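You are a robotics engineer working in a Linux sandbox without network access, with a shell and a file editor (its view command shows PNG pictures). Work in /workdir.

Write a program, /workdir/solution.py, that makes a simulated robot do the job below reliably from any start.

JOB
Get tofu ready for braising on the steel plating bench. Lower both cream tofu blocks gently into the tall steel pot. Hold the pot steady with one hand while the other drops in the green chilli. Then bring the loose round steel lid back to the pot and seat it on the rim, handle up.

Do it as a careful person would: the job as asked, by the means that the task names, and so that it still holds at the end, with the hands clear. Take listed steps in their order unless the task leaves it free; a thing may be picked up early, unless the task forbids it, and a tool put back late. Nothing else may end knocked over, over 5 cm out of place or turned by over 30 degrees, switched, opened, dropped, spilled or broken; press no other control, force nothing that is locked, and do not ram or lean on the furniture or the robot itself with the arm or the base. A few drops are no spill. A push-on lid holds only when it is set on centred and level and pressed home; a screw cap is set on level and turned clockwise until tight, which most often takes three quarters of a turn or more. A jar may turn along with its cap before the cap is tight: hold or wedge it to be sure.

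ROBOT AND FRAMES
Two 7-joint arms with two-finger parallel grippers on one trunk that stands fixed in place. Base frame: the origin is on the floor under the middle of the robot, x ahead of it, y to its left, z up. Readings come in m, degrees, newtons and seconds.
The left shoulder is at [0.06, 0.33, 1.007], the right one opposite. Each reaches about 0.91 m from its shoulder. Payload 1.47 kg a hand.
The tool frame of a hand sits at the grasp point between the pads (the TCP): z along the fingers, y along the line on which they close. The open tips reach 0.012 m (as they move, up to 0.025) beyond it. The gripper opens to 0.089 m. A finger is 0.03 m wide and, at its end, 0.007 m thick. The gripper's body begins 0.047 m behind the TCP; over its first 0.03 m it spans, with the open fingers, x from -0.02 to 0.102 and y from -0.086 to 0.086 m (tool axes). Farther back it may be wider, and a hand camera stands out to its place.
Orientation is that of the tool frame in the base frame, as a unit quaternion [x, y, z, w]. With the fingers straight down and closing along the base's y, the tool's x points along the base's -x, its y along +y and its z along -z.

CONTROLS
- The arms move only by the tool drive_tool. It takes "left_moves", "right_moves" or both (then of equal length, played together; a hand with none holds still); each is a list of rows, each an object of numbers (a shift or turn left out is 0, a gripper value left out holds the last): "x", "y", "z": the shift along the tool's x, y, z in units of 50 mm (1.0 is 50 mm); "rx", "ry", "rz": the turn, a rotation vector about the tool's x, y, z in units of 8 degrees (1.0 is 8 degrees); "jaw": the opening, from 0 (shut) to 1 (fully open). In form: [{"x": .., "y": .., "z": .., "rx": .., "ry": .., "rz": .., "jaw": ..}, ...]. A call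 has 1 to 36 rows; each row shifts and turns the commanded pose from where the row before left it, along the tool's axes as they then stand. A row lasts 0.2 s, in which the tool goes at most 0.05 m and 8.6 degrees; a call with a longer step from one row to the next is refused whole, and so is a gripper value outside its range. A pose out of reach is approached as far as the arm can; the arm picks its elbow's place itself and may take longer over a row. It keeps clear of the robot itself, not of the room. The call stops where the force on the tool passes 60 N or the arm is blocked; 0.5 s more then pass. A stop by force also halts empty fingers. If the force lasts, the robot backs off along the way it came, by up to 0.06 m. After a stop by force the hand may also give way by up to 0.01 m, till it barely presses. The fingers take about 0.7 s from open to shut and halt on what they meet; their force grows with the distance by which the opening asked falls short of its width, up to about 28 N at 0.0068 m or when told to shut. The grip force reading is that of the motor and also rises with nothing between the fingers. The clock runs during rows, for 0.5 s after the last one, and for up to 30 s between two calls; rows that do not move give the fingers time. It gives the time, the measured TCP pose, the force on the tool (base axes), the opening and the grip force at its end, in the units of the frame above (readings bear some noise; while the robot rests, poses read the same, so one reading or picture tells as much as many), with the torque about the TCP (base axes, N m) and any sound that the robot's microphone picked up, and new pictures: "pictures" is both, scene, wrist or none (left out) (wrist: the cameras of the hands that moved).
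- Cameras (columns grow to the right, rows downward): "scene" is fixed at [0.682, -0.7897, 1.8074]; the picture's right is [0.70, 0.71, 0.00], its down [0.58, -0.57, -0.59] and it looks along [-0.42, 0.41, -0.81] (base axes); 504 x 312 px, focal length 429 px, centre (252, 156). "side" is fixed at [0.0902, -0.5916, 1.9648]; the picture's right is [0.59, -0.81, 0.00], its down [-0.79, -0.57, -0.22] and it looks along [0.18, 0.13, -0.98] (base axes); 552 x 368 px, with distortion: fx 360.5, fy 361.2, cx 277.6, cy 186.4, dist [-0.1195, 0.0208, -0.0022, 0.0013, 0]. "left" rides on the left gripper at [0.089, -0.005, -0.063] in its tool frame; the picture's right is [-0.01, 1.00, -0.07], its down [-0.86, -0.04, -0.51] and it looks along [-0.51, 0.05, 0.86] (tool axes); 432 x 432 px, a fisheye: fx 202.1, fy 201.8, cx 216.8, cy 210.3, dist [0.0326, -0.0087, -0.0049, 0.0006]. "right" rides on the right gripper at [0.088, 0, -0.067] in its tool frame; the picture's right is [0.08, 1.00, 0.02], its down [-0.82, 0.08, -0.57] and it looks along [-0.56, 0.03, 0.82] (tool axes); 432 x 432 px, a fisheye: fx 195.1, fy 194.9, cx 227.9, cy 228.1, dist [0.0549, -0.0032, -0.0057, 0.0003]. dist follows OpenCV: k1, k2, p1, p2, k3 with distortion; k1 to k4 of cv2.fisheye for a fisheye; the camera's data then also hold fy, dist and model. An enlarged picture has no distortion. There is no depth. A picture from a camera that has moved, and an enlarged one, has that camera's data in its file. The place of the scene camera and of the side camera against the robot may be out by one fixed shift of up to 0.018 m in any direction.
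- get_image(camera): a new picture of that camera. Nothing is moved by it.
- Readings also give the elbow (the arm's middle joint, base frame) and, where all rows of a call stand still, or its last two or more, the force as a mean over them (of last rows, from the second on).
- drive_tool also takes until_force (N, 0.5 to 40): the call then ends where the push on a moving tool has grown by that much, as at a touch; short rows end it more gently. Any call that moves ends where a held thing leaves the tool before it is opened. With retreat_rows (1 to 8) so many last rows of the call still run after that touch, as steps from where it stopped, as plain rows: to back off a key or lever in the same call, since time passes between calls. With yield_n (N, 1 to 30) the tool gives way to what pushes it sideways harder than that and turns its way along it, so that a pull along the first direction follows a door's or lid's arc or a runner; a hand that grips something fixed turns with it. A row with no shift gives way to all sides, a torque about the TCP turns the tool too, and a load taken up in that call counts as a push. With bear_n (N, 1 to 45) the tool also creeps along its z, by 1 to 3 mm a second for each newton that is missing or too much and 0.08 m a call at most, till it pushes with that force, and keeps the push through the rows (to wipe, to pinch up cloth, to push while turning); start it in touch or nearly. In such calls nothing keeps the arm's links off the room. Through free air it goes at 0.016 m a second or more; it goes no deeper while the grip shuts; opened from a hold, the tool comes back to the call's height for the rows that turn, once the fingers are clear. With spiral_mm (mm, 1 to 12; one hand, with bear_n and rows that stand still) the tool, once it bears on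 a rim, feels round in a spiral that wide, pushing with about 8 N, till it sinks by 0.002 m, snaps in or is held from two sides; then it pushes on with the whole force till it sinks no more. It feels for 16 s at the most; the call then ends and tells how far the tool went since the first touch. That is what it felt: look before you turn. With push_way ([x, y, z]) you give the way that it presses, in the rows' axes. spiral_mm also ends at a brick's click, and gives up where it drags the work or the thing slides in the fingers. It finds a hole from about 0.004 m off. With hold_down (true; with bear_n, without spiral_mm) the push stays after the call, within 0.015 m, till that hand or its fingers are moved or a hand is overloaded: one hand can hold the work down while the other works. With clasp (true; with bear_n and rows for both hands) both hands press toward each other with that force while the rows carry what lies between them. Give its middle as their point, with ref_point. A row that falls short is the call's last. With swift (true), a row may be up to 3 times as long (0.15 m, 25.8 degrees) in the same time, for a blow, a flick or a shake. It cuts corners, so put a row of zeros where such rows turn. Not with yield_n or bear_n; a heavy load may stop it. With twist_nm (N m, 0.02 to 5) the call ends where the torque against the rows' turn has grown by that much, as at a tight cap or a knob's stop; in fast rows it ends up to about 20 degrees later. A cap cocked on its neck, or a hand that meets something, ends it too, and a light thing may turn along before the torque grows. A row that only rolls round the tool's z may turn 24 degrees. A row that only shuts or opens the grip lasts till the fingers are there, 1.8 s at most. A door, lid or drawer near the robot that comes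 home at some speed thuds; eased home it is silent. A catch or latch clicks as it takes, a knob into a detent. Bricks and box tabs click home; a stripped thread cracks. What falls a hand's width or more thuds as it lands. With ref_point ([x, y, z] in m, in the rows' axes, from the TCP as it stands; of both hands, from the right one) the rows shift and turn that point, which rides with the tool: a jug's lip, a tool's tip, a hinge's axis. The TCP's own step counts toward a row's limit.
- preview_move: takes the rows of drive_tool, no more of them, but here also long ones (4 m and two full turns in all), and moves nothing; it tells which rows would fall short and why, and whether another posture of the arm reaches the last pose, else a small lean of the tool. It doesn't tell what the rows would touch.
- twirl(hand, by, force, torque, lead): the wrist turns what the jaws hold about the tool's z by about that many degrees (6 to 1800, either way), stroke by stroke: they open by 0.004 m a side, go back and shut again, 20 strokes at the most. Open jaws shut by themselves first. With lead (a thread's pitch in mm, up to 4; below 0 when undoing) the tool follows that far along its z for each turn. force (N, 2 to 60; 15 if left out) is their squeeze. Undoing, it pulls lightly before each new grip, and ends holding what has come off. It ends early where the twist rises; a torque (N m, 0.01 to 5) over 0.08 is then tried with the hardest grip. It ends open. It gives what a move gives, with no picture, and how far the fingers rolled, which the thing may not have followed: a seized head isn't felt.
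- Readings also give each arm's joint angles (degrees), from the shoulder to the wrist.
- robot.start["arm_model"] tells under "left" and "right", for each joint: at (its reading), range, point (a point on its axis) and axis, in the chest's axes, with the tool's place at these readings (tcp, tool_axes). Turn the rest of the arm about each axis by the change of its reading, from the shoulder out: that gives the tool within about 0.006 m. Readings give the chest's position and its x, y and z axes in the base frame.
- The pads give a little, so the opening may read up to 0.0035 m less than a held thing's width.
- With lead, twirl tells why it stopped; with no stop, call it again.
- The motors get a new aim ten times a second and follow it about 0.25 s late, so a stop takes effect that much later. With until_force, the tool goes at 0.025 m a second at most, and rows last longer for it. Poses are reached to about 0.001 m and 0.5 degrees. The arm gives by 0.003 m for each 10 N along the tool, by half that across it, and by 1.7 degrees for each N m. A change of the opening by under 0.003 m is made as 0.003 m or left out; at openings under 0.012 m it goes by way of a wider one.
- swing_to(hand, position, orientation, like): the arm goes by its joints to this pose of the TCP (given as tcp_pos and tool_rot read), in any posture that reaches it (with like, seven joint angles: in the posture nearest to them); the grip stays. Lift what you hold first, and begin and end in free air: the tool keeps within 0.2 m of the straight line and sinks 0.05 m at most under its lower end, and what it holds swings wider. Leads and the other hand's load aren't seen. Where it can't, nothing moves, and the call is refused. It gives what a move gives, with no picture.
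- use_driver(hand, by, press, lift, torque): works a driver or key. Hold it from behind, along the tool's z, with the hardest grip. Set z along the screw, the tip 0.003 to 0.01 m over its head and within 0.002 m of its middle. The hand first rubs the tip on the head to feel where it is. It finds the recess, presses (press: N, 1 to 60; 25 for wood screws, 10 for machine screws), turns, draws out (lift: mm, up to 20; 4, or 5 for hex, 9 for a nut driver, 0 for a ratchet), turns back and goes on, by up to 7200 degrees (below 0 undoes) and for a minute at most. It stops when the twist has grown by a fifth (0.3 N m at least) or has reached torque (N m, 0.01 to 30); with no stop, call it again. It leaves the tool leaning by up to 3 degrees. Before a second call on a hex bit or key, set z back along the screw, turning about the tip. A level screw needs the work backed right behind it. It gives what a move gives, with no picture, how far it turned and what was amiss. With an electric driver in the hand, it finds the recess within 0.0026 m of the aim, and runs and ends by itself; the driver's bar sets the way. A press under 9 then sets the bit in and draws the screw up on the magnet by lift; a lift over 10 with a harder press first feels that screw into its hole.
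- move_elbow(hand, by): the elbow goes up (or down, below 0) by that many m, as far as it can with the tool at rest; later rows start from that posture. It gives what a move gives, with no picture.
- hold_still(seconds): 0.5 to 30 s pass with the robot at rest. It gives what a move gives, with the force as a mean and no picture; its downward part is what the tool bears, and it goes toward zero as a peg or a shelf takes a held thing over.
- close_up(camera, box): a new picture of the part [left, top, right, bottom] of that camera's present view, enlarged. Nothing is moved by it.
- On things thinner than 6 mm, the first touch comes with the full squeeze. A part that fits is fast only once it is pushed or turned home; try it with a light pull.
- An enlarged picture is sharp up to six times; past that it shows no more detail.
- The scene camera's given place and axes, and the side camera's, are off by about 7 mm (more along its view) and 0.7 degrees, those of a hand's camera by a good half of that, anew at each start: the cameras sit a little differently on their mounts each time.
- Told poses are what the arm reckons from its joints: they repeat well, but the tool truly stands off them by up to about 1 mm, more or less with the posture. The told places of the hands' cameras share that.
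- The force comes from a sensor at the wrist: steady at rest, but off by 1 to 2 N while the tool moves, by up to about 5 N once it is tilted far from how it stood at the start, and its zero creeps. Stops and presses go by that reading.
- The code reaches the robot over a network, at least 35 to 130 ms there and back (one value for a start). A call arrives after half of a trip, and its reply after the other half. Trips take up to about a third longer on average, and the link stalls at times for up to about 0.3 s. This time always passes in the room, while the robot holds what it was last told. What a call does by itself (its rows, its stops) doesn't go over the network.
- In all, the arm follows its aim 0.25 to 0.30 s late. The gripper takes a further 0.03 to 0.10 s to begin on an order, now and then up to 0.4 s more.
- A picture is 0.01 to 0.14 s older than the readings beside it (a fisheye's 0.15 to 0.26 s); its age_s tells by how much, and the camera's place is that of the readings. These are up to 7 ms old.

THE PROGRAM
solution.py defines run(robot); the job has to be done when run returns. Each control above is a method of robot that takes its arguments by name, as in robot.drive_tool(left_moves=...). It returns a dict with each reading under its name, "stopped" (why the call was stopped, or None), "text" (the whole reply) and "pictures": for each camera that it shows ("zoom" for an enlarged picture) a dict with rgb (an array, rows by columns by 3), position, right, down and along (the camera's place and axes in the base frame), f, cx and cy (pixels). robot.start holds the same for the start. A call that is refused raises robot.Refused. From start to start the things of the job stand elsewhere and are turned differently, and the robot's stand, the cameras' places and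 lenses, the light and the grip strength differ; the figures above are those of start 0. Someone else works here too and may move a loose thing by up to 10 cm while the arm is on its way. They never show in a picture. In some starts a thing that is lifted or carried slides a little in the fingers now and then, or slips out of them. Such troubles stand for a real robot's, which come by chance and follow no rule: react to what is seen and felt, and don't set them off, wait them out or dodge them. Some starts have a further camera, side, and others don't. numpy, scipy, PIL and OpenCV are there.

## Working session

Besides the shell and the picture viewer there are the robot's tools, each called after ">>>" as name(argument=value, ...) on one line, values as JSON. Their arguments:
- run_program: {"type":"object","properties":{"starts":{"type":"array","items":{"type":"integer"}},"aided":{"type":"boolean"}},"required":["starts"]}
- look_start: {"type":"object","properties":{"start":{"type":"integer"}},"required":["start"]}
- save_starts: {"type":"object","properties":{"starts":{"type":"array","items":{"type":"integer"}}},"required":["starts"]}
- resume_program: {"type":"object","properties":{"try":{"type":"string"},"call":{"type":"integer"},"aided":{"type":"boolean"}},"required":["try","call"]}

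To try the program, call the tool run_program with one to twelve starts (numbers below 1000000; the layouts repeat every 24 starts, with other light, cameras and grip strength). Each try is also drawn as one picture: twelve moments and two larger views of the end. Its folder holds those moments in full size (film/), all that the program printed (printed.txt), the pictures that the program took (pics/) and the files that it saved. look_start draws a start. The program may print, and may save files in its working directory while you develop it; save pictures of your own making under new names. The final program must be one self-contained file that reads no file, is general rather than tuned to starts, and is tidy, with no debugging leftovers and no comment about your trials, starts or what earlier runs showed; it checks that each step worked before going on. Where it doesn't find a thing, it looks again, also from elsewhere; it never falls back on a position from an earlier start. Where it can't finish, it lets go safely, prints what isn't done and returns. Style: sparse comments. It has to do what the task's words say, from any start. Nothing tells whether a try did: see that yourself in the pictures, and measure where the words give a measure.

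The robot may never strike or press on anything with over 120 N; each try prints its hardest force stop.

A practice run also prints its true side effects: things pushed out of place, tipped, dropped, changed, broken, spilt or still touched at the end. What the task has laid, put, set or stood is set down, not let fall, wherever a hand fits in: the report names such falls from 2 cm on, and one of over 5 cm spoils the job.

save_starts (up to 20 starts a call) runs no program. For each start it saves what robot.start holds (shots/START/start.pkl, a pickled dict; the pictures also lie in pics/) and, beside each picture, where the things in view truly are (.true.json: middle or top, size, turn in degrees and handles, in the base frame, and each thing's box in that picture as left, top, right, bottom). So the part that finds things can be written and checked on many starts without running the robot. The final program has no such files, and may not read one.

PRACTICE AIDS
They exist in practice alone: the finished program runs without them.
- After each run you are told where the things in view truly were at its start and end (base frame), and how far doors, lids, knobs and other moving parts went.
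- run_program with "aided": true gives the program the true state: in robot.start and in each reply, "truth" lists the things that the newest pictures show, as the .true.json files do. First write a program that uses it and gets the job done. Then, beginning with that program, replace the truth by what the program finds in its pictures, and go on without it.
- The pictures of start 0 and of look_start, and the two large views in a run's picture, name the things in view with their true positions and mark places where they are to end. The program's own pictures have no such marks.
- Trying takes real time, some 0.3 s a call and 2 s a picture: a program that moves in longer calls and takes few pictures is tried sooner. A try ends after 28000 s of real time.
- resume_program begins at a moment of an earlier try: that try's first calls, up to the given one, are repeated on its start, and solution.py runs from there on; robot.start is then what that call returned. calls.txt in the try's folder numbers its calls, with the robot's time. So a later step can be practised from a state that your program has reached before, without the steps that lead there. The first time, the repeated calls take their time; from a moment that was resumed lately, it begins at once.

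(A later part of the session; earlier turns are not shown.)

```bash
cd /workdir; cat src/74_tofu.py src/90_run.py; sed -n 1,207p src/30_things.py
```

```text
# ---------------------------------------------------------------- the tofu

SQUEEZES = np.arange(0.0035, 0.013, 0.001)
POT_TILT, POT_OFFSET = 10, 0.022


def tipping_grips(block):
    """Slanted grips on a flat block's width, from which it can be turned onto its end."""
    yaw, tilt, ahead = choices([0, 180], [50, 45, 55, 40, -30, -22], [0.002, -0.007, 0.011])
    tips = (np.sign(tilt) * ahead)[:, None] * heading(yaw) + np.outer(low_tips(tilt), UP)
    width = block.size[1] * block.scale
    return fingertips(tips, pointing_down(yaw, tilt), width), 30 * np.abs(ahead - 0.002) + 0.4 * (tilt < 0), width


def plain_grips(block, lengthwise):
    yaw, tilt, roll, ahead = choices([90 * lengthwise, 180 + 90 * lengthwise], [0, 15, 30, -15], [0, 10, -10],
                                     [0, 0.01, -0.01, 0.02, -0.02])
    width = block.size[0 if lengthwise else 1] * block.scale
    tips = ahead[:, None] * heading(yaw) + np.outer(low_tips(tilt, roll, width + 0.014), UP)
    cost = 40 * np.abs(ahead) + np.abs(tilt) / 100 + np.abs(roll) / 15 + 0.2 * lengthwise
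    return fingertips(tips, pointing_down(yaw, tilt, roll), width), cost, width


def top_grips(block):
    """Grips on the top of an upright block's thin sides."""
    yaw = np.array([0, 180])
    width = block.size[1] * block.scale
    tips = -0.006 * (block.size == Block.ON_END) * heading(yaw) + (block.size[2] * block.scale - 0.019) * UP
    return fingertips(tips, pointing_down(yaw, POT_TILT), width), np.zeros(2), width


def plan_place(room, block, grip, size):
    """The best places to put the block down in that attitude, such that its next grip fits there."""
    arm, obstacles = room.near, room.near.obstacles(block)
    hold = inv(block.pose) @ grip.pose
    if size != block.size:
        upright = turn(np.pi / 2 * UP) @ turn([0, np.copysign(np.pi / 2, hold[0, 2]), 0])
        hold = frame(size[2] * block.scale / 2 * UP, upright) @ frame(-block.size[2] * block.scale / 2 * UP) @ hold
    after = replace(block, size=size)
    nexts, next_costs, width = tipping_grips(after) if size == Block.FLAT else top_grips(after)
    nexts = nexts[next_costs == 0][::2] if size == Block.FLAT else nexts
    spots = room.spots(block.foot, 0.35, 0.05, [block])
    k, yaw = choices(np.arange(len(spots)), np.arange(0, 360, 15))
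    stands = frame(spots[k], turn(np.outer(np.radians(yaw), UP)))
    poses = stands @ hold
    cost = (2 * norm(spots[k] - block.foot) + tight(room.free(spots[k], [block]), 0.05, 0.08)
            + np.abs(wrap(azimuth(poses[:, :3, 1]) - azimuth(grip.pose[:3, 1]))) / 300)
    found = ranked(cost, in_turn(
        lambda some: arm.penalty(poses[some], grip.opening, obstacles),
        lambda some: np.min([arm.penalty(stands[some] @ pose, width + 0.014, obstacles) for pose in nexts], axis=0)))
    found = list(itertools.islice(found, 30))[::5]
    afters = [replace(after, foot=spots[k[best]], yaw=yaw[best]) for _, best in found]
    return found and (grip.cost + found[0][0], grip, [after.pose @ hold for after in afters], afters)


def rearrange(room, block, reluctance):
    """Stands a flat block on its end or, where the hand has no room for that, moves it to a better place."""
    arm, plans = room.near, []
    flat = block.size == Block.FLAT
    if flat:
        for grip in itertools.islice(grips(arm, block, *tipping_grips(block)), 4):
            plans += filter(None, [plan_place(room, block, grip, Block.ON_END)])
            if plans and plans[-1][0] < grip.cost + 1:
                break
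    if not plans or min(plan[0] for plan in plans) > reluctance:
        families = [plain_grips(block, False), plain_grips(block, True)]
        options = heapq.merge(*[grips(arm, block, *family) for family in families], key=lambda grip: grip.cost)
        moves = filter(None, (plan_place(room, block, grip, block.size) for grip in itertools.islice(options, 3)))
        plans += [(cost + reluctance - 1, *rest) for cost, *rest in itertools.islice(moves, 1)]
    _, grip, poses, afters = few(sorted(plans, key=lambda plan: plan[0]), 1, "take the tofu")[0]
    pick(room, block, grip, grip.width - SQUEEZES)
    lift(arm)
    block.become(afters[set_down(arm, poses, grip.opening)])


def lower(room, block, taken):
    """Lowers an upright block onto the pot's floor, away from the places already taken."""
    arm, pot = room.near, room.pot
    grip, = few(grips(arm, block, *top_grips(block)), 1, "take the tofu")
    pick(room, block, grip, grip.width - SQUEEZES)
    lift(arm)
    blocked = []

    def plan():
        yaw = np.arange(0, 360, 10)
        poses = frame(pot.rim + POT_OFFSET * heading(yaw), pointing_down(yaw, POT_TILT))
        poses[:, 2, 3] += pot.foot[2] + Pot.FLOOR - carried(poses[0], arm.load)[:, 2].min()
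        cost = arm.penalty(poses, arm.gap, arm.obstacles(pot), 0.2)
        for place in taken:
            cost = cost + tight(np.abs(wrap(yaw - azimuth(place) - pot.yaw)), 110, 200)
        for way in blocked:
            cost = cost + (np.abs(wrap(yaw - way)) < 15)
        order = np.argsort(cost if taken else cost + np.minimum(np.roll(cost, 18), 2))
        return few(poses[order[np.isfinite(cost[order])]], 6, "reach into the pot")

    for attempt in range(3):
        pose = hover_over_pot(room, plan)
        hover = arm.pose
        arm.feel(raised(pose, -0.008), 1.5)
        arm.check_grip()
        if arm.pose[2, 3] < pose[2, 3] + 0.018 or attempt == 2:
            break
        blocked.append(azimuth(pose[:3, 0]))
        arm.move(hover, 0.02)
    if arm.pose[2, 3] > pot.rim[2] - 0.02:
        raise Trouble("the tofu doesn't go into the pot")
    let_go(arm, grip.width + 0.004, pot.rim[2] + 0.06 - arm.pose[2, 3])


def tofu_into_pot(room):
    pot, tongs, home = room.pot, room.tongs, None
    taken, nudges, moves = [], collections.Counter(), collections.Counter()

    def one_more(view):
        inside = [block for block, score in find(Block(), [view], pot.place(Pot.FLOOR * UP), 0.06) if score > 0.55]
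        taken[:] = [pot.local(block.foot) for block in inside] or [pot.local(room.blocks[0].foot)]
        return len(inside) + len(room.blocks) > 2

    room.blocks.sort(key=lambda block: -tongs.distance(block.middle) if tongs else 0)
    for _ in range(24):
        block = room.blocks[0]
        with recovering(room):
            if landed_in_pot(room, block, one_more):
                room.blocks.remove(block)
                if room.blocks:
                    continue
                return home is None or restore_tongs(room, home)
            views = room.locate(block)
            if tongs and tongs.distance(block.middle) < 0.1 and not room.spot(tongs, views, 0.06):
                room.locate(tongs)
            depth = skewer(tongs, block)[0] if tongs else -1
            if depth > -0.005:
                home = tongs.pose if home is None else home
                if depth < 0.006 and nudges[block] < 2:
                    nudge_tongs(room, block)
                    nudges[block] += 1
                else:
                    strip(room, block, home)
            elif block.size == Block.FLAT:
                moves[block] += 1
                rearrange(room, block, 1.0 + moves[block])
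            else:
                lower(room, block, taken)
    raise Trouble("every try went wrong")


def run(robot):
    room = Room(robot)
    steps = [("both tofu blocks into the pot", tofu_into_pot),
             ("the chilli into the held pot", chilli_into_pot),
             ("the lid onto the pot", lid_onto_pot)]
    try:
        room.survey()
        while steps:
            steps[0][1](room)
            steps.pop(0)
    except (Trouble, robot.Refused) as trouble:
        print(f"Stopped, since {trouble}. Not done: {'; '.join(name for name, _ in steps)}.")
    clear_hands(room)
    with contextlib.suppress(Trouble):
        room.near.park()

# ---------------------------------------------------------------- the things

BUSY, CREAM, GREEN, RED, LIGHT = range(2, 7)


def line(a, b, step=0.004):
    """Points along a line, each with the line's direction."""
    a, b = np.array(a, float), np.array(b, float)
    n = max(2, round(norm(b - a) / step))
    return np.c_[a + np.outer((np.arange(n) + 0.5) / n, b - a), np.tile(unit(b - a), (n, 1))]


def circle(radius, z, n=72):
    angles = np.arange(n) * 360 / n
    return np.c_[radius * heading(angles) + z * UP, heading(angles + 90)]


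def rectangle(x, y, z):
    corners = [(x, y, z), (-x, y, z), (-x, -y, z), (x, -y, z)]
    return np.vstack([line(corners[i - 1], corners[i]) for i in range(4)])


def rod_distance(points, a, b):
    a, b = np.asarray(a), np.asarray(b)
    t = np.clip(((points - a) * (b - a)).sum(-1) / norm(b - a)**2, 0, 1)
    return norm(points - a - t[..., None] * (b - a))


@dataclass(eq=False)
class Thing:
    """Something that stands on foot. Its outline and patches (layer, weight, points) say how it looks."""
    foot: np.ndarray = None
    yaw: float = 0.0
    scale: float = 1.0
    PERIOD, TURN_STEP = 180, 10

    @property
    def axes(self):
        return turn(np.radians(self.yaw) * UP)

    @property
    def pose(self):
        return frame(self.foot, self.axes)

    @property
    def middle(self):
        return self.place(self.outline()[:, :3].mean(0))

    def become(self, other):
        vars(self).update(vars(other), yaw=self.yaw + wrap(other.yaw - self.yaw, self.PERIOD))

    def place(self, local):
        return self.foot + self.scale * np.asarray(local) @ self.axes.T

    def local(self, points):
        return (points - self.foot) @ self.axes / self.scale

    def distance(self, points):
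        return self.shape(self.local(points)) * self.scale

    def body(self):
        """Points that stand for the thing while it is carried."""
        top = self.outline()[::3, :3]
        return self.place(np.vstack([top, top * [1, 1, 0]]))

    def kinds(self):
        return [self]

    def parts(self):
        """Pieces of the outline that each have to show."""
        return [self.outline()]


class Pot(Thing):
    NAME, SURE = "pot", 0.38
    RADIUS, BORE, HEIGHT, FLOOR = 0.078, 0.0745, 0.18, 0.006
    EAR = np.array([0.118, 0.040, 0.145])

    @property
    def rim(self):
        return self.place(self.HEIGHT * UP)

    def outline(self):
        x, y, z = self.EAR
        parts = [circle(0.073, self.HEIGHT), circle(0.080, self.HEIGHT)]
        for s, d in itertools.product((1, -1), (0.0045, -0.0045)):
            parts += [line((s * x + d, -y, z), (s * x + d, y, z), 0.006)]
            parts += [line((s * 0.085, k * y + d, z), (s * x, k * y + d, z), 0.006) for k in (1, -1)]
        return np.vstack(parts)

    def patches(self):
        return []

    def shape(self, q):
        r = np.hypot(q[..., 0], q[..., 1])
        return np.minimum(box_distance(np.stack([r, q[..., 2]], -1), [-1, 0], [self.RADIUS + 0.002, self.HEIGHT]),
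                          box_distance(np.abs(q), -1, self.EAR + 0.005))

    def hides(self, eye, points):
        """Whether the pot stands between the eye and points outside it."""
        a, d = points[..., :2] - self.foot[:2], eye[:2] - points[..., :2]
        top = (self.rim[2] - points[..., 2]) / np.maximum(eye[2] - points[..., 2], 1e-6)
        t = np.clip(-(a * d).sum(-1) / ((d * d).sum(-1) + 1e-12), 0, np.clip(top, 0, 1))
        ear = (self.foot[2] + self.EAR[2] - points[..., 2:]) / np.maximum(eye[2] - points[..., 2:], 1e-6)
        at_ear = np.abs((a + ear * d) @ self.axes[:2, :2]) < self.EAR[:2] + 0.012
        return (norm(a + t[..., None] * d) < self.RADIUS + 0.008) | at_ear.all(-1)


class OpenPot(Pot):
    """The pot as its wall and wire handles, for hands that work in it or on it."""

    def shape(self, q):
        q, r = np.abs(q), np.hypot(q[..., 0], q[..., 1])
        wire = np.minimum(rod_distance(q, self.EAR * [1, 0, 1], self.EAR), rod_distance(q, self.EAR * [0.6, 1, 1], self.EAR))
        return np.minimum(box_distance(np.stack([r, q[..., 2]], -1), [self.BORE, 0], [self.RADIUS, self.HEIGHT]), wire - 0.005)


class Lid(Thing):
    NAME, SURE = "lid", 0.5
    RADIUS, BAR, BAR_HEIGHT = 0.082, 0.040, 0.035

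    def parts(self):
        bar = [line((-self.BAR, y, self.BAR_HEIGHT), (self.BAR, y, self.BAR_HEIGHT), 0.0025) for y in (0.004, -0.004)]
        return [circle(self.RADIUS, 0.003), np.vstack(bar)]

    def outline(self):
        return np.vstack(self.parts())

    def patches(self):
        return [(BUSY, -0.4, circle(0.066, 0.003, 24))]

    def shape(self, q):
        r = np.hypot(q[..., 0], q[..., 1])
        return np.minimum(box_distance(np.stack([r, q[..., 2]], -1), [-1, -1], [self.RADIUS, 0.005]),
                          box_distance(np.abs(q), -1, [self.BAR + 0.005, 0.005, self.BAR_HEIGHT + 0.005]))


@dataclass(eq=False)
class Block(Thing):
    NAME, SURE = "tofu block", 0.8
    FLAT, ON_EDGE, ON_END = (0.068, 0.048, 0.030), (0.068, 0.030, 0.048), (0.048, 0.030, 0.068)
    size: tuple = FLAT

    def kinds(self):
        return [replace(self, size=size) for size in (self.FLAT, self.ON_EDGE, self.ON_END)]

    def outline(self):
        x, y, z = self.size
        return rectangle(x / 2, y / 2, z)

    def patches(self):
        x, y, z = self.size
        inside = np.vstack([rectangle(x / 2 - d, y / 2 - d, z) for d in (0.007, 0.012)])
        return [(CREAM, 0.4, inside), (CREAM, -0.3, rectangle(x / 2 + 0.02, y / 2 + 0.02, z / 2)), (BUSY, -0.6, inside)]

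    def shape(self, q):
        x, y, z = self.size
        return box_distance(q, [-x / 2, -y / 2, 0], [x / 2, y / 2, z])


class Chilli(Thing):
    """Its stalk points along x."""
    NAME, SURE, PERIOD = "chilli", 1.05, 360
    LENGTH, RADIUS = 0.123, 0.009
    PROFILE = np.array([(-0.056, 0.002), (-0.030, 0.0055), (0.0, 0.0075), (0.025, 0.0085), (0.044, 0.007)])

    def outline(self):
        return np.vstack([line((a[0], s * a[1], self.RADIUS), (b[0], s * b[1], self.RADIUS))
                          for a, b in zip(self.PROFILE, self.PROFILE[1:]) for s in (1, -1)])

    def patches(self):
        z = self.RADIUS
        inside = np.vstack([line((-0.058, 0, z), (0.058, 0, z)), self.outline() * [1, 0.5, 1, 1, 1, 1]])
        around = self.outline()
        around[:, 1] += 0.006 * np.sign(around[:, 1])
        ends = [line((s * 0.066, 0, z), (s * 0.078, 0, z), 0.002) for s in (1, -1)]
        return [(GREEN, 1.0, inside), (GREEN, -1.0, np.vstack([around] + ends))]

    def shape(self, q):
        return rod_distance(q, (-0.054, 0, self.RADIUS), (0.054, 0, self.RADIUS)) - self.RADIUS


class Tongs(Thing):
    """Its foot is under the hinge, and the arms open along x."""
    NAME, SURE, PERIOD, TURN_STEP = "tongs", 0.92, 360, 3
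    LENGTH, MIDDLE = 0.272, 0.015

    @classmethod
    def arm(cls, x, side, out=0.0):
        return xyz(x, side * (0.0047 + 0.110 * x + out), cls.MIDDLE)

    def outline(self):
        return np.vstack([line(self.arm(0.03, s, d), self.arm(0.26, s, d), 0.008)
                          for s in (1, -1) for d in (0.004, -0.004)])

    def patches(self):
        def along(spans, out=0.0):
            return np.vstack([line(self.arm(a, s, out), self.arm(b, s, out)) for s in (1, -1) for a, b in spans])
        return [(RED, 1.0, along([(0.028, 0.17), (0.22, 0.264)])), (RED, -0.8, along([(0.03, 0.26)], 0.018)),
                (RED, -0.3, along([(0.175, 0.214), (0.272, 0.29)]))]

    def shape(self, q):
        across = np.abs(q[..., 1]) - 0.0047 - 0.110 * np.clip(q[..., 0], 0, self.LENGTH)
        return box_distance(np.stack([q[..., 0], across, q[..., 2]], -1),
                            [-0.025, -0.003, 0], [self.LENGTH, 0.003, 2 * self.MIDDLE])
```

```bash
cd /workdir; cat src/60_room.py src/70_grips.py; cat dev/hooks.py
```

```text
# ---------------------------------------------------------------- keeping track of the room

class Room:
    """What the robot knows of the bench and the things on it. The near hand's camera does the looking."""

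    def __init__(self, robot):
        self.robot, self.latest = robot, robot.start
        self.near, self.far = Arm(self, "right"), Arm(self, "left")
        self.near.other, self.far.other = self.far, self.near
        self.mount = np.zeros(6)
        self.height = self.bench = self.pot = self.lid = self.chilli = self.tongs = None
        self.blocks = []
        self.sides = itertools.cycle((50, -50))

    def call(self, control, **arguments):
        self.latest = {**self.latest, **getattr(self.robot, control)(**arguments)}
        return self.latest

    def things(self):
        return [thing for thing in (self.bench, self.pot, self.lid, self.chilli, self.tongs, *self.blocks)
                if thing and thing not in self.near.held]

    def cover(self, thing):
        """What may hide a thing from the camera."""
        return None if thing is self.pot or thing.foot[2] > self.height + 0.1 else self.pot

    def snap(self, target, half):
        """The whole picture, and an enlarged one of what lies within half of target."""
        arm = self.near
        self.call("hold_still", seconds=0.5)
        wide = View(self.call("get_image", camera=arm.name)["pictures"][arm.name], arm.pose, arm.gap, arm.load)
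        size = len(wide.rgb)
        reach = int(min(wide.f[0] * np.arctan2(half, norm(target - wide.position)), 0.34 * size))
        u, v = np.clip(wide.project(target), reach, size - reach).astype(int).tolist()
        zoom = self.call("close_up", camera=arm.name, box=[u - reach, v - reach, u + reach, v + reach])["pictures"]["zoom"]
        return [wide.correct(self.mount), View(zoom, arm.pose, arm.gap, arm.load).correct(self.mount)]

    def lookouts(self, target, above, yaw, tilt):
        """Poses from which the camera looks down on target, the best first. A load stays over the bare bench."""
        arm = self.near
        outward = azimuth(target - arm.chain.shoulder)
        yaws, tilts, back, aside = choices(outward + np.arange(-150, 151, 15), [0, 15, 30, 45], np.arange(0, 0.33, 0.03),
                                           [0.03, 0.06, 0.09] if arm.held else [0])
        R = pointing_down(yaws, tilts)
        eyes = at_height(target, self.height + above) - np.outer(back, heading(outward)) - aside[:, None] * heading(yaws)
        poses = frame(eyes - R @ [0.088, 0, -0.065], R)
        sight = np.einsum("ni,nij->nj", unit(target - eyes), R)
        cost = 12 * back + np.abs(wrap(yaws - yaw)) / 120 + np.abs(tilts - tilt) / 40
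        cost[(sight[:, 0] < -0.55) | (sight[:, 0] > 0.15) | (np.abs(sight[:, 1]) > 0.5)] = np.inf
        if arm.held:
            cost += tight(norm((poses[:, :3, 3] - target)[:, :2]), 0.11, 0.15) + tight(self.bench.room(poses[:, :3, 3]), 0, 0.08)
        obstacles = arm.obstacles()
        found = ranked(cost, in_turn(
            lambda some: tight(arm.hand_room(poses[some], arm.gap, obstacles, arm.load), 0.025, 0.04),
            lambda some: arm.penalty(poses[some], arm.gap, obstacles, 0, arm.load)))
        return (poses[k] for _, k in found)

    def look(self, target, above, half, yaw=None):
        arm = self.near
        yaw = azimuth(arm.pose[:3, 1]) + 90 if yaw is None else yaw
        poses = few(self.lookouts(target, above, yaw, 15), 16, "look from")[::3]
        if not arm.held and abs(arm.joints[2]) > 0.9:
            arm.unwind(poses[0])
        arm.travel(*poses)
        return self.snap(target, half)

    def survey(self):
        """Finds the pot in the first pictures, then looks along the bench on both sides of it."""
        hands = {arm.name: arm.pose for arm in (self.near, self.far)}
        guesses = pot_guesses([View(picture, hands.get(name)) for name, picture in self.robot.start["pictures"].items()])
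        safe = min(pose[2, 3] for pose in hands.values()) - 0.42
        for attempt in range(5):
            guess = guesses[0]
            self.near, self.far = sorted((self.near, self.far), key=lambda arm: norm(arm.chain.shoulder - guess.foot))
            self.height = max(guess.foot[2], min(safe, guess.foot[2] + 0.04))
            self.far.park()
            views = self.sweep(guess.foot)
            found = [pair for z in np.arange(-0.075, 0.08, 0.015)
                     for pair in find(Pot(), views[::2], guess.foot + z * UP, 0.2, count=1, rise=0.006)]
            pot, score = max(found, key=lambda pair: pair[1])
            if score < 0.25:
                guesses.append(guesses.pop(0))
                continue
            self.pot, self.height, guesses[0] = pot, pot.foot[2], pot
            close = self.take_stock(views)
            unmoved = all(self.agrees(thing, views, 0.4, 0.02) for thing in close)
            if attempt > 1 or (unmoved and not any(self.lacks(view, pot) for view in views[::2])):
                return self.measure(views, close)
        raise Lost("the pot is nowhere to be seen")

    def sweep(self, centre):
        views = []
        for along, yaw, tilt in [(-0.3, 20, 30), (-0.15, 100, 0), (0, -110, 30), (0.15, -30, 0), (0.3, 70, 15)]:
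            target = at_height(centre - self.near.chain.outward * along * heading(azimuth(centre) + 90), self.height)
            poses = self.lookouts(target, 0.46, azimuth(target - self.near.chain.shoulder) + yaw, tilt)
            if any(self.near.swing(pose) for pose in itertools.islice(poses, 4)):
                views += self.snap(target, 0.36)
        self.mount = calibrate(views)
        return [view.correct(self.mount) for view in views]

    def take_stock(self, views):
        """Finds every thing. Gives, for each, the pictures that showed it from close by."""
        foot = self.pot.foot
        tongs, score = find(Tongs(), views, foot, 0.62, self.pot, 2)[0]
        self.tongs = tongs if score > Tongs.SURE else None
        self.blocks, self.chilli, self.lid = [Block(foot), Block(foot)], Chilli(foot), Lid(foot)
        close = {thing: self.seek(thing, views) for thing in (*self.blocks, self.chilli, self.lid)}
        return {**close, self.pot: self.locate(self.pot)}

    def measure(self, views, close):
        """Maps the bench, feels its height, and fits the things' places and sizes to that."""
        views = views + [view for pair in close.values() for view in pair]
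        self.mount = calibrate(views)
        views = [view.correct(self.mount) for view in views]
        small = [thing for thing in (self.chilli, self.tongs, *self.blocks) if thing]
        self.bench = Bench(views, self.pot, self.lid, small)
        self.touch_bench()
        for thing in (self.pot, self.lid, *small):
            thing.foot = at_height(thing.foot, self.height)
            its_views, cover = close.get(thing, views)[1:], self.cover(thing)
            sized = fit(thing, its_views, cover, grow=0.02)[0]
            thing.become(sized if abs(sized.scale - 1) > 0.025 else fit(thing, its_views, cover)[0])

    def spots(self, centre, half, room, skip=()):
        """Places on the bench with that much free room around them."""
        spots = level_grid(at_height(centre, self.height), half, 0.025).reshape(-1, 3)
        spots = spots[self.free(spots, skip) >= room]
        return spots[np.argsort(norm(spots - centre))]

    def free(self, points, skip=()):
        loose = [thing.distance(points) for thing in self.things() if thing is not self.bench and thing not in skip]
        return np.min([self.bench.room(points), *loose], axis=0)

    def touch_bench(self):
        arm = self.near
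        centre = (self.pot.foot + self.blocks[0].foot + self.blocks[1].foot) / 3
        spots = self.spots(centre, 0.35, 0.04)
        k, yaw = choices(np.arange(len(spots)), np.arange(0, 360, 30))
        poses = frame(spots[k] + tip_reach(0.02) * UP, pointing_down(yaw))
        cost = 4 * norm(spots[k] - centre) + tight(self.free(spots[k]), 0.04, 0.07)
        for _, best in ranked(cost, lambda some: arm.penalty(poses[some], 0.02, arm.obstacles())):
            arm.travel(raised(poses[best], 0.05), gap=0.02)
            arm.move(raised(poses[best], 0.015))
            touched = arm.feel(raised(poses[best], -0.015), 4)
            height = arm.pose[2, 3] - tip_reach(0.02)
            arm.move(raised(poses[best], 0.05))
            if touched and abs(height - self.height) < 0.01:
                self.height = height
            return

    def inspect(self, thing, yaw):
        return self.look(thing.middle, 0.39 if self.near.held else 0.32 if self.cover(thing) else 0.44, 0.17, yaw)

    def locate(self, thing, yaw=None):
        """Looks at a thing afresh and notes where it is now. Gives the pictures that showed it."""
        outward = azimuth(thing.foot - self.near.chain.shoulder)
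        ways, wides = [yaw, outward + 60, outward - 60], []
        for _ in range(4):
            before = thing.foot
            views = self.inspect(thing, ways[len(wides) % 3])
            if not self.spot(thing, views[1:], 0.13):
                wides.append(views[0])
            elif norm(thing.foot - before) < 0.04:
                self.glance(views[0], thing)
                return views
        return self.seek(thing, wides or views)

    def leads(self, thing, views):
        """Where a thing may be: by these pictures first, then by new ones from all along the bench."""
        yield from self.sightings(thing, views, thing.foot, 0.6, 6)[:3]
        shoulder = self.near.chain.shoulder
        for aside in (20, -20, 0, 45, -45, 70, -70):
            with contextlib.suppress(Blocked):
                place = at_height(shoulder + 0.48 * heading(azimuth(thing.foot - shoulder) + aside), self.height)
                yield from self.sightings(thing, self.look(place, 0.42, 0.31)[1:], place, 0.28, 4)[:2]

    def seek(self, thing, views):
        """Checks the leads from close by until one is sure, or else takes the best. Gives its pictures."""
        checked, best = [], (0.7, None, None)
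        for _, guess in self.leads(thing, views):
            if any(norm(guess.foot - place) < 0.03 for place in checked):
                continue
            checked.append(guess.foot)
            with contextlib.suppress(Blocked):
                pair = self.inspect(guess, azimuth(guess.foot - self.near.chain.shoulder) + next(self.sides))
                for sureness, seen in self.sightings(thing, pair[1:], guess.foot, 0.04, 1):
                    if sureness > best[0]:
                        best = sureness, seen, pair
            if best[0] > 1:
                break
        if best[1] is None:
            raise Lost(f"the {thing.NAME} is nowhere to be seen")
        thing.become(best[1])
        return best[2]

    def sightings(self, thing, views, centre, half, count):
        """(sureness, look-alike), the surest first. 1 is sure, and being at the thing's last place adds to it."""
        twins = [block for block in self.blocks if block is not thing] if isinstance(thing, Block) else []
        found = []
        for seen, score in find(thing, views, centre, half, self.cover(thing), count):
            moved = norm(seen.foot - thing.foot)
            on_bench = self.bench is None or self.bench.room(seen.foot) > 0 or moved < 0.13
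            if on_bench and all(norm(seen.foot - twin.foot) > 0.038 for twin in twins):
                found.append((score / thing.SURE + 0.3 * (moved < 0.02), seen))
        return sorted(found, key=lambda pair: -pair[0])

    def spot(self, thing, views, half):
        """Moves a thing to where the pictures show it; False if they don't."""
        found = self.sightings(thing, views, thing.foot, half, 2)
        sure = bool(found) and found[0][0] > 1
        if sure:
            thing.become(found[0][1])
        return sure

    def agrees(self, thing, views, share, within=0.008):
        """Whether the pictures show a thing where it is believed to be."""
        seen, score = fit(thing, views, self.cover(thing), shift=0.002)
        return score > share * thing.SURE and norm(seen.foot - thing.foot) < within

    def lacks(self, view, thing):
        """Whether a picture shows the thing's place without the thing."""
        shown = view.sees(thing.place(thing.outline()[:, :3]), self.cover(thing))
        return shown.mean() > 0.7 and not self.agrees(thing, [view], 0.7, 0.025)

    def glance(self, view, *known):
        """Notices other things that are plainly no longer where they were; True if there are any."""
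        moved = False
        for thing in self.things():
            if thing not in (self.bench, *known) and norm((thing.middle - view.position)[:2]) < 0.33:
                before = thing.foot
                if self.lacks(view, thing) and self.spot(thing, [view], 0.13):
                    moved |= norm(thing.foot - before) > 0.02
        return moved

# ---------------------------------------------------------------- picking and placing

@dataclass
class Grip:
    cost: float
    pose: np.ndarray
    width: float
    opening: float


def fingertips(tips, R, width):
    return frame(tips - tip_reach(width) * R[..., 2], R)


def low_tips(tilt, roll=0.0, opening=0.0):
    """The height of the fingertips' middle at which their lowest corner just clears the bench."""
    return 0.003 + 0.016 * np.abs(np.sin(np.radians(tilt))) + (opening / 2 + 0.007) * np.abs(np.sin(np.radians(roll)))


def grips(arm, thing, poses, cost, width, slacks=(0.014, 0.007)):
    """The grips that fit, the best first. The poses are in the thing's frame."""
    poses, obstacles = thing.pose @ poses, arm.obstacles(thing)

    def with_slack(slack):
        found = ranked(cost + 80 * (slacks[0] - slack), lambda some: arm.penalty(poses[some], width + slack, obstacles))
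        return (Grip(total, poses[k], width, width + slack) for total, k in found)

    return heapq.merge(*map(with_slack, slacks), key=lambda grip: grip.cost)


def pick(room, thing, grip, gaps=None, firm=3.3):
    """Takes hold of a thing after a last look; softly, if there are gaps to try."""
    arm = room.near
    arm.origin = grip
    arm.travel(raised(grip.pose, 0.06), gap=grip.opening)
    wide, zoom = room.snap(grip.pose[:3, 3], 0.09)
    if not room.agrees(thing, [zoom], 0.6) or room.glance(wide, thing):
        raise Trouble(f"the {thing.NAME} or something near it has moved")
    arm.move(raised(grip.pose, 0.035))
    if arm.feel(grip.pose, 4) and arm.miss(grip.pose) > 0.005:
        raise Trouble(f"the fingers met something above the {thing.NAME}")
    if gaps is None:
        arm.jaw(0.0)
    else:
        arm.squeeze(gaps, firm)
    if not arm.grips_something():
        arm.jaw(grip.opening)
        raise Trouble(f"the fingers missed the {thing.NAME}")
    arm.take(thing)


def lift(arm):
    arm.move(raised(arm.pose, 0.045), 0.012)
    arm.check_grip()


def let_go(arm, opening, rise=0.06):
    arm.leave()
    arm.jaw(opening)
    arm.move(raised(arm.pose, rise), 0.02)


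def set_down(arm, poses, opening, force=1.5):
    """Puts the load down at the first of the poses that the arm gets to, and gives its number."""
    k = arm.travel(*[raised(pose, 0.04) for pose in poses])
    arm.check_grip()
    arm.feel(raised(poses[k], -0.008), force)
    let_go(arm, opening)
    return k


def clear_hands(room):
    """Takes the far hand away, and puts back what the near one holds."""
    near, far = room.near, room.far
    with contextlib.suppress(Trouble):
        if far.miss(far.rest) > 0.01:
            far.withdraw(0.045)
    with contextlib.suppress(Trouble):
        if near.held:
            set_down(near, [near.origin.pose], near.origin.opening)
    with contextlib.suppress(Trouble):
        if not near.held and near.pose[2, 3] < room.height + 0.22:
            let_go(near, near.gap + 0.004, room.height + 0.23 - near.pose[2, 3])


@contextlib.contextmanager
def recovering(room):
    try:
        yield
    except Lost:
        raise
    except Trouble as trouble:
        print(f"Trying again, since {trouble}.")
        clear_hands(room)
        if room.near.origin:
            room.near.failed.append(room.near.origin.pose)


def over_rim(room, pose):
    return raised(pose, room.pot.rim[2] + 0.025 - carried(pose, room.near.load)[:, 2].min())


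def hover_over_pot(room, plan):
    """Brings the load over the rim above one of the planned poses, looking until the pot is surely below."""
    arm, pot = room.near, room.pot
    for _ in range(4):
        poses, before = plan(), pot.foot
        hovers = [over_rim(room, pose) for pose in poses]
        k = arm.travel(*hovers)
        arm.check_grip()
        if not room.spot(pot, room.snap(pot.rim, 0.2), 0.13):
            room.locate(pot)
        elif norm(pot.foot - before) < 0.012:
            arm.move(frame(pot.foot - before) @ hovers[k])
            return frame(pot.foot - before) @ poses[k]
    raise Trouble("the pot keeps moving")


def landed_in_pot(room, thing, shown):
    """Whether a thing that left the hand over the pot is in it: shown by a picture, or else nowhere around it."""
    pot = room.pot
    if norm(thing.foot - pot.foot) > Pot.RADIUS + 0.02:
        return False
    room.locate(pot)
    if shown(room.snap(pot.foot, 0.1)[1]):
        return True
    try:
        room.locate(thing)
    except Lost:
        return True
    return False


# ---- dev hooks
import pickle, sys, time, traceback
LOG = open("log.txt", "w", buffering=1)
REC = dict(follows=[], snaps=[])
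def log(*a): LOG.write(' '.join(map(str, a)) + '\n')
np.set_printoptions(precision=4, suppress=True, linewidth=200)
def _wrap(owner, name, before=None, after=None):
    f = owner[name] if isinstance(owner, dict) else getattr(owner, name)
    def g(*a, **k):
        x = before(*a, **k) if before else None
        r = f(*a, **k)
        if after: after(r, x, *a, **k)
        return r
    if isinstance(owner, dict): owner[name] = g
    else: setattr(owner, name, g)
def _where(): return '/'.join(f.name for f in traceback.extract_stack()[:-2] if len(f.name) > 1 and f.name[0] not in '_<' and f.name != 'follow').split('run/')[-1].split('/', 1)[-1]
N = [0]
def _call(r, x, room, control, **k):
    N[0] += 1; REC['room'] = room
    h = k.get('hand') or ('left' if 'left_moves' in k else 'right' if 'right_moves' in k else None)
    if 'truth' in r and control == 'get_image':
        log('   truth', [(t['name'].split()[-1], t['centre'], t.get('top_z') or t.get('yaw')) for t in r['truth'] if t['name'] in ('tofu block', 'soup pot', 'tongs', 'chilli', 'pot lid')])
    for line in r.get('text', '').splitlines():
        if 'sound' in line.lower() or 'heard' in line.lower(): log('   SOUND', line[:100])
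    if h:
        log('%d %.0fs %s %s%s F%s g%.1f/%.1f q%s %s' % (N[0], r['clock'], _where(), h[0], [round(v, 4) for v in r[h + '_tcp_pos']], r[h + '_ft_force'], 1000 * r[h + '_finger_gap'], r[h + '_finger_force'],
            [int(v) for v in r[h + '_joint angles']], (r['stopped'] or '').split('): ')[-1].split(';')[0].replace('the force on the tool changed by as much as was asked', 'TOUCH')))
_wrap(Room, 'call', None, _call)
_wrap(Arm, 'follow', lambda s, *a, **k: s.read('joint angles'), lambda r, q, s, path, *a, **k: r or REC['follows'].append((s.name, q, np.array(path), s.read('joint angles'))))
def _snap(r, x, room, *a):
    log('   snap', len(REC['snaps']), _where())
    REC['snaps'].append(dict(where=_where(), tool=room.near.pose, gap=room.near.gap, load=room.near.load, mount=room.mount, height=room.height, truth=room.latest.get('truth'),
        things=[(type(t).__name__, dict(vars(t))) for t in room.things() + list(room.near.held) if isinstance(t, Thing)],
        pics=[dict(rgb=v.rgb, model=v.model, dist=v.dist, f=v.f[0], fy=v.f[1], cx=v.c[0] + .5, cy=v.c[1] + .5, position=v.told[0], right=v.told[1][:, 0], down=v.told[1][:, 1], along=v.told[1][:, 2]) for v in r]))
_wrap(Room, 'snap', None, _snap)
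def _s(t, s): return '%s y%.0f%s =%.2f' % (t.foot, t.yaw, ' h%.0f' % (1000 * t.size[2]) if isinstance(t, Block) else '', s)
_wrap(globals(), 'find', None, lambda r, x, t, *a, **k: 'rise' in k or log('   find', t.NAME, ' | '.join(_s(*p) for p in r[:3])))
_wrap(globals(), 'fit', None, lambda r, x, t, *a, **k: _where().split('/')[-1] in ('find', 'pot_guesses', 'glance') or log('   fit', t.NAME, _s(*r), 'd', (1000 * (r[0].foot - t.foot)).round(1), 's%.3f' % r[0].scale))
_wrap(globals(), 'calibrate', None, lambda r, *a: log('   mount', (r * [1000, 1000, 1000, 57, 57, 57]).round(2)))
_wrap(globals(), 'skewer', None, lambda r, *a: log('   skewer', np.array(r)))
_wrap(Arm, 'route', None, lambda r, *a: r is None and log('   NOROUTE'))
_print = print
SAID = []
def print(x):
    log('!!!', x); SAID.append(x)
    if len(SAID) < 5 or not x.startswith('Trying'): _print(x.replace('Trying again, since the', '%d:' % N[0]))
_run = run
def run(robot):
    try:
        _run(robot)
    except BaseException:
        log(traceback.format_exc()[-900:]); print(traceback.format_exc().splitlines()[-1])
    finally:
        room = REC.pop('room', None); REC['start'] = {k: v for k, v in robot.start.items() if k != 'pictures'}
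        if room and room.bench: REC['bench'] = {k: v.astype('f4') if isinstance(v, np.ndarray) else v for k, v in vars(room.bench).items()}
        pickle.dump(REC, open('rec.pkl', 'wb')); log('cpu', time.process_time())
```

```bash
cd /workdir; ls dev/*.py | tr '\n' ' '; ls runs | grep -E '^0(25|27|29|48)' | tr '\n' ' '; for d in runs/029_* runs/025_* runs/048_*; do echo $d: $(head -c 420 $d/printed.txt); done
```

```text
dev/bmap.py dev/common.py dev/e1.py dev/e10.py dev/e11.py dev/e12.py dev/e2.py dev/e3.py dev/e4.py dev/e5.py dev/e6.py dev/e7.py dev/e8.py dev/e9.py dev/ed.py dev/hooks.py dev/kin0.py dev/lib0.py dev/mock.py dev/mont.py dev/moved.py dev/outline.py dev/rr.py dev/show.py dev/showd.py dev/sn.py dev/strips.py dev/summ.py dev/t_b.py dev/t_b2.py dev/t_cal.py dev/t_close.py dev/t_col.py dev/t_find.py dev/t_free.py dev/t_guess.py dev/t_in.py dev/t_kin.py dev/t_ortho.py dev/t_sizes.py dev/t_tongs.py dev/t_tongs2.py dev/t_tongs3.py dev/t_track.py dev/tmp_a.py dev/world.py dev/x_all.py dev/x_pull.py dev/x_strip.py dev/x_t.py dev/x_v.py dev/x_var.py dev/xa.py dev/xb.py dev/xc.py dev/xlib.py 025_start121 025_start134 025_start137 025_start17 027_start121 027_start134 027_start137 027_start22 027_start8 029_start134 029_start137 029_start22 048_start120 048_start121 048_start123 048_start124 048_start125 048_start128 048_start132 048_start133 048_start134 048_start137 048_start139 048_start142 runs/029_start134: 187:-0.2 191:-0.0 195:0.7 199:1.0 203:2.8 207:3.9 211:5.1 v4.4 l3.9 y2.9 r1.7 215:3.6 219:6.0 v5.7 l5.5 y4.7 r4.5 p4.9 b5.0 223:6.9 227:9.3 v8.7 l8.7 y7.9 r7.5 p6.1 b7.7 231:10.1 v10.3 l9.3 y5.7 r4.3 p5.0 b6.2 landed [[ 0.26 -0.041 0.01 ]]
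runs/029_start22: 147:0.2 151:0.1 155:0.5 159:1.4 163:1.9 167:2.7 171:3.3 175:3.9 179:1.6 183:2.0 187:2.2 191:1.8 195:2.4 199:3.5 203:4.7 v3.2 l2.4 y0.7 207:1.9 211:3.6 215:4.7 v3.8 l3.4 y3.0 r2.8 p2.4 b2.2 219:5.3 223:7.2 v6.5 l5.9 y0.0 227:0.1 231:1.1 235:0.6 239:0.5 243:1.0 247:0.6 251:0.8 255:0.7 259:2.0 263:1.3 267:1.6 271:2.5 275:3.5 279:0.2 283:0.2 287:0.4 landed [[ 0.34 -0.054 0.033]]
runs/025_start121: /workdir/runs/025_start121 True variant 0 entry 0.1640000000000001 gap 0.0039 0.3 139:-0,-0(3.9) 147:0,0(3.9) 155:1,1(3.9) 163:3,1(3.9) 171:1,0(3.9) T 179:1,-0(3.9) T 186:2,-0(3.9) 193:4,0(3.9) 198:11,1(3.9) 204:20,1(4.3) 209:35,2(4.7) 215:54,3(4.7) T 216:2,-0(4.7) T 225:27,1(5.1) T 233:54,4(5.5) T 234:2,1(5.5) T 244:36,8(6.2) T 250:2,3(5.9) T 260:38,10(6.6) Traceback (most recent call last): File "<frozen runpy>",
runs/025_start134: /workdir/runs/025_start134 True variant 1 entry 0.20800000000000013 gap 0.008 0.0 183:0,-0(8.0) 191:0,0(8.0) 199:1,0(8.0) 205:5,0(8.0) 210:11,1(8.0) 220:16,3(5.6) 225:23,4(5.6) 236:27,7(5.6) 250:23,10(5.6) 253:27,13(5.6) T 275:12,7(9.2) 275:5,4(9.6) 279:6,5(9.6)
runs/025_start137: /workdir/runs/025_start137 True variant 2 entry 0.1780000000000001 gap 0.0121 0.2 152:0,-1(12.1) 161:0,-1(12.1) 169:1,-0(12.1) 177:2,-0(12.1) 185:2,-1(12.1) 193:2,-0(12.1) 200:4,-1(12.1) 207:7,-1(12.9) 215:8,1(13.3) 225:10,0(12.9) 233:11,-0(12.9) 247:1,-0(12.5) 248:2,-1(12.5) 258:1,-0(12.1) 264:4,-0(12.5) T 274:0,-0(12.1) 281:0,-1(12.1)
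runs/025_start17: /workdir/runs/025_start17 True variant 1 entry 0.1780000000000001 gap 0.008 0.1 153:0,-0(8.0) 161:0,-0(8.0) 169:1,-0(8.0) 177:3,1(8.0) 185:1,0(7.6) 193:3,1(8.0) 199:6,0(8.0) 210:4,0(9.2) 216:6,0(8.8) 225:7,0(8.4) 232:9,-0(8.4) T 245:1,0(7.2) 249:1,-1(7.6) 257:2,-1(7.6) 265:-0,-0(7.2) 273:-0,-0(7.2) 281:0,0(7.2)
runs/048_start120: KeyError: 'end'
runs/048_start121: t26 0 1 1 4 -0 0 landed 0.052 0.002 sides [70. 48. 67. 56.] top 0.032
runs/048_start123: KeyError: 'end'
runs/048_start124: t26 0 2 2 5 0 0 0 landed 0.041 -0.006 sides [48. 67. 48. 67.] top 0.030
runs/048_start125: <run_path>.Dropped: the right hand lost what it held
runs/048_start128: t32 -0 -1 0 0 -1 -0 -0 landed 0.040 -0.025 sides [48. 68. 48. 68.] top 0.030
runs/048_start132: t36 -0 the fingers missed the tongs landed -0.059 -0.010 sides [73. 51. 73. 39.] top 0.042
runs/048_start133: t42 1 14 19 23 22 18 11 landed 0.030 -0.017 sides [43. 66. 31. 73.] top 0.057
runs/048_start134: t42 1 9 3 8 1 1 1 landed 0.037 -0.036 sides [49. 67. 56. 65.] top 0.032
runs/048_start137: t26 -0 9 13 3 -0 -0 landed 0.030 -0.040 sides [49. 68. 54. 74.] top 0.033
runs/048_start139: t42 0 2 9 0 0 1 1 landed 0.045 0.049 sides [67. 50. 70. 46.] top 0.032
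runs/048_start142: t42 -0 9 2 0 3 -0 -1 landed 0.106 -0.118 sides [48. 68. 48. 67.] top 0.029
```

```bash
cd /workdir; cat src/76_chilli.py src/78_lid.py; cat dev/world.py
```

```text
# ---------------------------------------------------------------- the chilli

def chilli_grips(chilli):
    way, tilt, roll, along = choices([0, 180], [0, 12, 25, 40, -10, -20], [0, 10, -10, 20, -20], np.arange(-0.02, 0.041, 0.01))
    width = 2 * Chilli.RADIUS * chilli.scale
    tips = xyz(along, 0, low_tips(tilt, roll, width + 0.01) - 0.001)
    cost = 25 * np.abs(along - 0.02) + np.abs(tilt) / 40 + np.abs(roll) / 15
    return fingertips(tips, pointing_down(way, tilt, roll), width), cost, width


def handle_grips():
    """Poses in the pot's frame that pinch the wire of either handle, and what each costs."""
    x, y, z = Pot.EAR
    wires = np.array([(x, 0, 0), (x, 0.018, 0), (x, -0.018, 0), (0.102, y, 90), (0.102, -y, -90)])
    k, side, slope, skew, flip = choices(np.arange(len(wires)), [0, 180], np.radians([0, 15, 30, 45, 60]),
                                         np.radians([0, 20, -20, 40, -40, 60, -60]), [1, -1])
    out, along = heading(wires[k, 2]), heading(wires[k, 2] + 90)
    c, s = np.cos(slope)[:, None], np.sin(slope)[:, None]
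    fingers = np.sin(skew)[:, None] * along - np.cos(skew)[:, None] * (c * out + s * UP)
    closing = flip[:, None] * (c * UP - s * out)
    poses = fingertips(xyz(wires[k, 0], wires[k, 1], z) + 0.013 * fingers,
                       np.stack([np.cross(closing, fingers), closing, fingers], -1), 0.01)
    return frame(R=turn(np.outer(np.radians(side), UP))) @ poses, 0.1 * k + slope / 4 + np.abs(skew) / 2


def drop_poses(room, pot):
    """Poses with the chilli in the middle of the pot and as deep as the hand fits, the best first."""
    arm = room.near
    yaw, tilt, depth = choices(np.arange(0, 360, 20), [0, 10, 20], np.arange(0.04, 0.091, 0.01))
    R = pointing_down(yaw, tilt)
    middle = (arm.load.min(0) + arm.load.max(0)) / 2
    poses = frame(pot.rim - np.outer(depth, UP) - R @ middle, R)
    walls, obstacles = [OpenPot(**vars(pot))], arm.obstacles(room.pot)
    found = ranked(30 * (0.09 - depth), in_turn(
        lambda some: tight(arm.hand_room(poses[some], 0.028, walls, arm.load), 0.002, 0.006),
        lambda some: arm.penalty(poses[some], 0.028, obstacles, 0.12)))
    return (poses[k] for _, k in found)


def plan_hold(room, pot):
    """The far hand's grips on a handle that leave the near arm its room, the best first."""
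    near, far = room.near, room.far
    poses, cost = handle_grips()
    poses[:, :3, 3] += (pot.scale - 1) * poses[:, :3, 3]
    poses = pot.pose @ poses
    obstacles = [thing for thing in room.things() if thing is not room.pot] + [OpenPot(**vars(pot))]
    away = azimuth(pot.foot - near.chain.shoulder)
    obstacles += [near.shape(frame(pot.rim + z * UP, pointing_down(away, 10)), 0.02) for z in (-0.06, 0.06)]
    found = ranked(cost, in_turn(lambda some: far.penalty(poses[some], 0.03, obstacles, 0),
                                 lambda some: far.penalty(poses[some] @ frame(-0.06 * UP), 0.03, obstacles) / 2))
    return ((total, poses[k]) for total, k in found)


def holding_place(room):
    """The nearest pose to which the pot can be slid so that the far hand reaches a handle with ease."""
    near, far, pot = room.near, room.far, room.pot
    spots = room.spots(pot.foot, 0.3, 0.07, [pot])
    ways = np.linspace(pot.foot, spots, 8)
    room_on_way = np.min([thing.distance(ways) for thing in room.things() if thing is not pot], axis=0)
    spots = spots[room_on_way.min(0) > min(0.095, room_on_way[0, 0] - 0.003)]
    k, swing = choices(np.arange(len(spots)), np.arange(-75, 76, 25))
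    ears = spots[k, None] + Pot.EAR[0] * heading(pot.yaw + swing[:, None] + [-25, 0, 25, 155, 180, 205]) + Pot.EAR[2] * UP
    cost = (6 * norm(spots[k] - pot.foot) + np.abs(swing) / 100 + tight(room.bench.room(spots[k]), 0.07, 0.095)
            + tight(0.9 - norm(ears - far.chain.shoulder).min(1), 0, 0.15) + tight(room.bench.distance(ears).min(1), 0.01, 0.04)
            + tight(rod_distance(near.chain.shoulder, far.chain.shoulder, spots[k] + 0.15 * UP), 0.08, 0.2)
            + tight(norm(ears - near.chain.shoulder).min(1), 0.11, 0.15))
    places = [replace(pot, foot=spots[k[i]], yaw=pot.yaw + swing[i]) for i in range(len(k))]
    found = ranked(cost, lambda some: [next(plan_hold(room, places[i]), [np.inf])[0] / 3 for i in some], 4)
    return places[few(found, 1, "hold the pot")[0][1]].pose


def slide_pot(room, target):
    """Draws the pot over the bench by its rim."""
    arm, pot = room.near, room.pot
    yaw, side, tilt = choices(np.arange(0, 360, 15), [90, -90], [0, 15])
    tips = pot.scale * (Pot.RADIUS - 0.002) * heading(yaw) + (pot.scale * Pot.HEIGHT - 0.028) * UP
    poses = fingertips(tips, pointing_down(yaw + side, tilt), 0.006)
    cost = np.abs(wrap(yaw + pot.yaw - azimuth(target[:3, 3] - pot.foot), 180)) / 60 + tilt / 40
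    cost += arm.penalty(target @ poses, 0.03, arm.obstacles(pot))
    grip, = few(grips(arm, pot, poses, cost, 0.006, (0.024,)), 1, "take the pot")
    path = straight(pot.pose, target, 0.004) @ inv(pot.pose) @ grip.pose
    pick(room, pot, grip)
    try:
        arm.follow(path, until_force=20)
    finally:
        let_go(arm, grip.opening)


def hold_pot(room):
    """Grips a handle with the far hand, while the near hand waits beside the pot and watches it."""
    far, pot = room.far, room.pot
    for _ in range(3):
        room.locate(pot, azimuth(far.chain.shoulder - pot.foot) - 40 * far.chain.outward)
        poses = [pose for _, pose in few(plan_hold(room, pot), 5, "hold the pot")]
        pose = poses[far.travel(*[pose @ frame(-0.06 * UP) for pose in poses], gap=0.03)]
        if room.agrees(pot, room.snap(pot.rim, 0.17)[1:], 0.7):
            blocked = far.feel(pose, 3) and far.miss(pose) > 0.008
            far.jaw(0.03 * blocked)
            if blocked or not far.grips_something():
                raise Trouble("the fingers missed the pot's handle")
            return
        far.withdraw(0.03)
    raise Trouble("the pot keeps moving")


def drop_in(room):
    near, far, pot = room.near, room.far, room.pot
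    poses = few(drop_poses(room, pot), 8, "reach into the pot")
    pose = poses[near.travel(*[over_rim(room, pose) for pose in poses])]
    near.check_grip()
    near.feel(pose, 2)
    if carried(near.pose, near.load)[:, 2].max() > pot.rim[2] - 0.01 or not far.grips_something():
        raise Trouble("the chilli doesn't go into the held pot")
    let_go(near, 0.028, pot.rim[2] + 0.06 - near.pose[2, 3])
    far.withdraw(0.03)


def chilli_into_pot(room):
    near, pot, chilli = room.near, room.pot, room.chilli
    home, holds = None, 0

    def green(view):
        floor = level_grid(pot.place(0.02 * UP), 0.07, 0.001)
        return (view.sample(view.tints, view.project(floor))[..., GREEN - CREAM] > 0.15).sum() > 60

    for _ in range(12):
        with recovering(room):
            if room.chilli is None:
                if home is None or room.locate(pot) and norm(pot.body() - carried(home, pot.local(pot.body()))).max() < 0.025:
                    return
                slide_pot(room, home)
            elif landed_in_pot(room, chilli, green):
                room.chilli = None
            elif holds > 2 or next(plan_hold(room, pot), [np.inf])[0] > 5:
                home, holds = pot.pose if home is None else home, 0
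                slide_pot(room, holding_place(room))
                room.locate(pot)
            else:
                room.locate(chilli)
                grip, = few(grips(near, chilli, *chilli_grips(chilli), (0.016, 0.008)), 1, "take the chilli")
                pick(room, chilli, grip, np.arange(grip.width + 0.002, 0.006, -0.0004), 1.4)
                lift(near)
                holds += 1
                hold_pot(room)
                drop_in(room)
    raise Trouble("every try went wrong")


# ---------------------------------------------------------------- the lid

def lid_grips(lid):
    way, tilt, roll, along = choices([0, 180], [0, 15, 30, -15], [0, 12, -12], [0, 0.012, -0.012])
    R = pointing_down(way, tilt, roll)
    tips = xyz(along, 0, Lid.BAR_HEIGHT * lid.scale) + 0.016 * R[..., 2]
    return fingertips(tips, R, 0.009), 40 * np.abs(along) + np.abs(tilt) / 60 + np.abs(roll) / 20, 0.009


def seat_lid(room):
    """Lowers the held lid onto the rim, with the camera over a handle to see that the pot is still there."""
    arm, pot, lid = room.near, room.pot, room.lid
    for _ in range(3):
        yaw = np.arange(0, 360, 10)
        poses = frame(pot.rim, turn(np.outer(np.radians(yaw), UP))) @ inv(arm.held[lid])
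        cost = np.abs(wrap(azimuth(poses[:, :3, 0]) - pot.yaw, 180)) / 40
        found = ranked(cost, lambda some: arm.penalty(poses[some], 0.03, arm.obstacles()))
        poses = [poses[k] for _, k in few(found, 8, "seat the lid")]
        pose = poses[arm.travel(*[raised(pose, 0.03) for pose in poses])]
        arm.check_grip()
        views = room.snap(pot.rim + 0.08 * pose[:3, 0], 0.2)
        if room.agrees(pot, views, 0.5):
            arm.feel(raised(pose, -0.008), 4)
            let_go(arm, 0.03)
            lid.foot = pot.rim
            return
        room.locate(pot)
    raise Trouble("the pot keeps moving")


def lid_onto_pot(room):
    arm, pot, lid = room.near, room.pot, room.lid
    for _ in range(7):
        with recovering(room):
            room.locate(lid)
            if norm(lid.foot - pot.rim) < 0.005:
                return
            pick(room, lid, *few(grips(arm, lid, *lid_grips(lid), (0.02, 0.012)), 1, "take the lid"))
            lift(arm)
            seat_lid(room)
    raise Trouble("every try went wrong")


import pickle, os
START = int(os.getcwd().split('start')[-1])
def cached_room(robot):
    w = pickle.load(open(f'/workdir/cache/world{START % 24}.pkl', 'rb')); room = Room(robot)
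    room.pot, room.lid, room.chilli, room.tongs = Pot(**w['pot']), Lid(**w['lid']), Chilli(**w['chilli']), Tongs(**w['tongs'])
    room.blocks = [Block(**b) for b in w['blocks'][:2]]; room.bench = Bench.__new__(Bench); vars(room.bench).update(w['bench'])
    room.height = room.bench.height = next((t['centre'][2] - 0.09 for t in robot.start['truth'] if t['name'] == 'soup pot'), room.bench.height)
    for t in room.things()[1:]: t.foot = at_height(t.foot, room.height)
    room.near, room.far = sorted((room.near, room.far), key=lambda a: norm(a.chain.shoulder - room.pot.foot))
    room.far.park(); any(room.near.swing(p) for p in room.lookouts(room.blocks[0].foot, 0.46, 0, 15))
    return room
```

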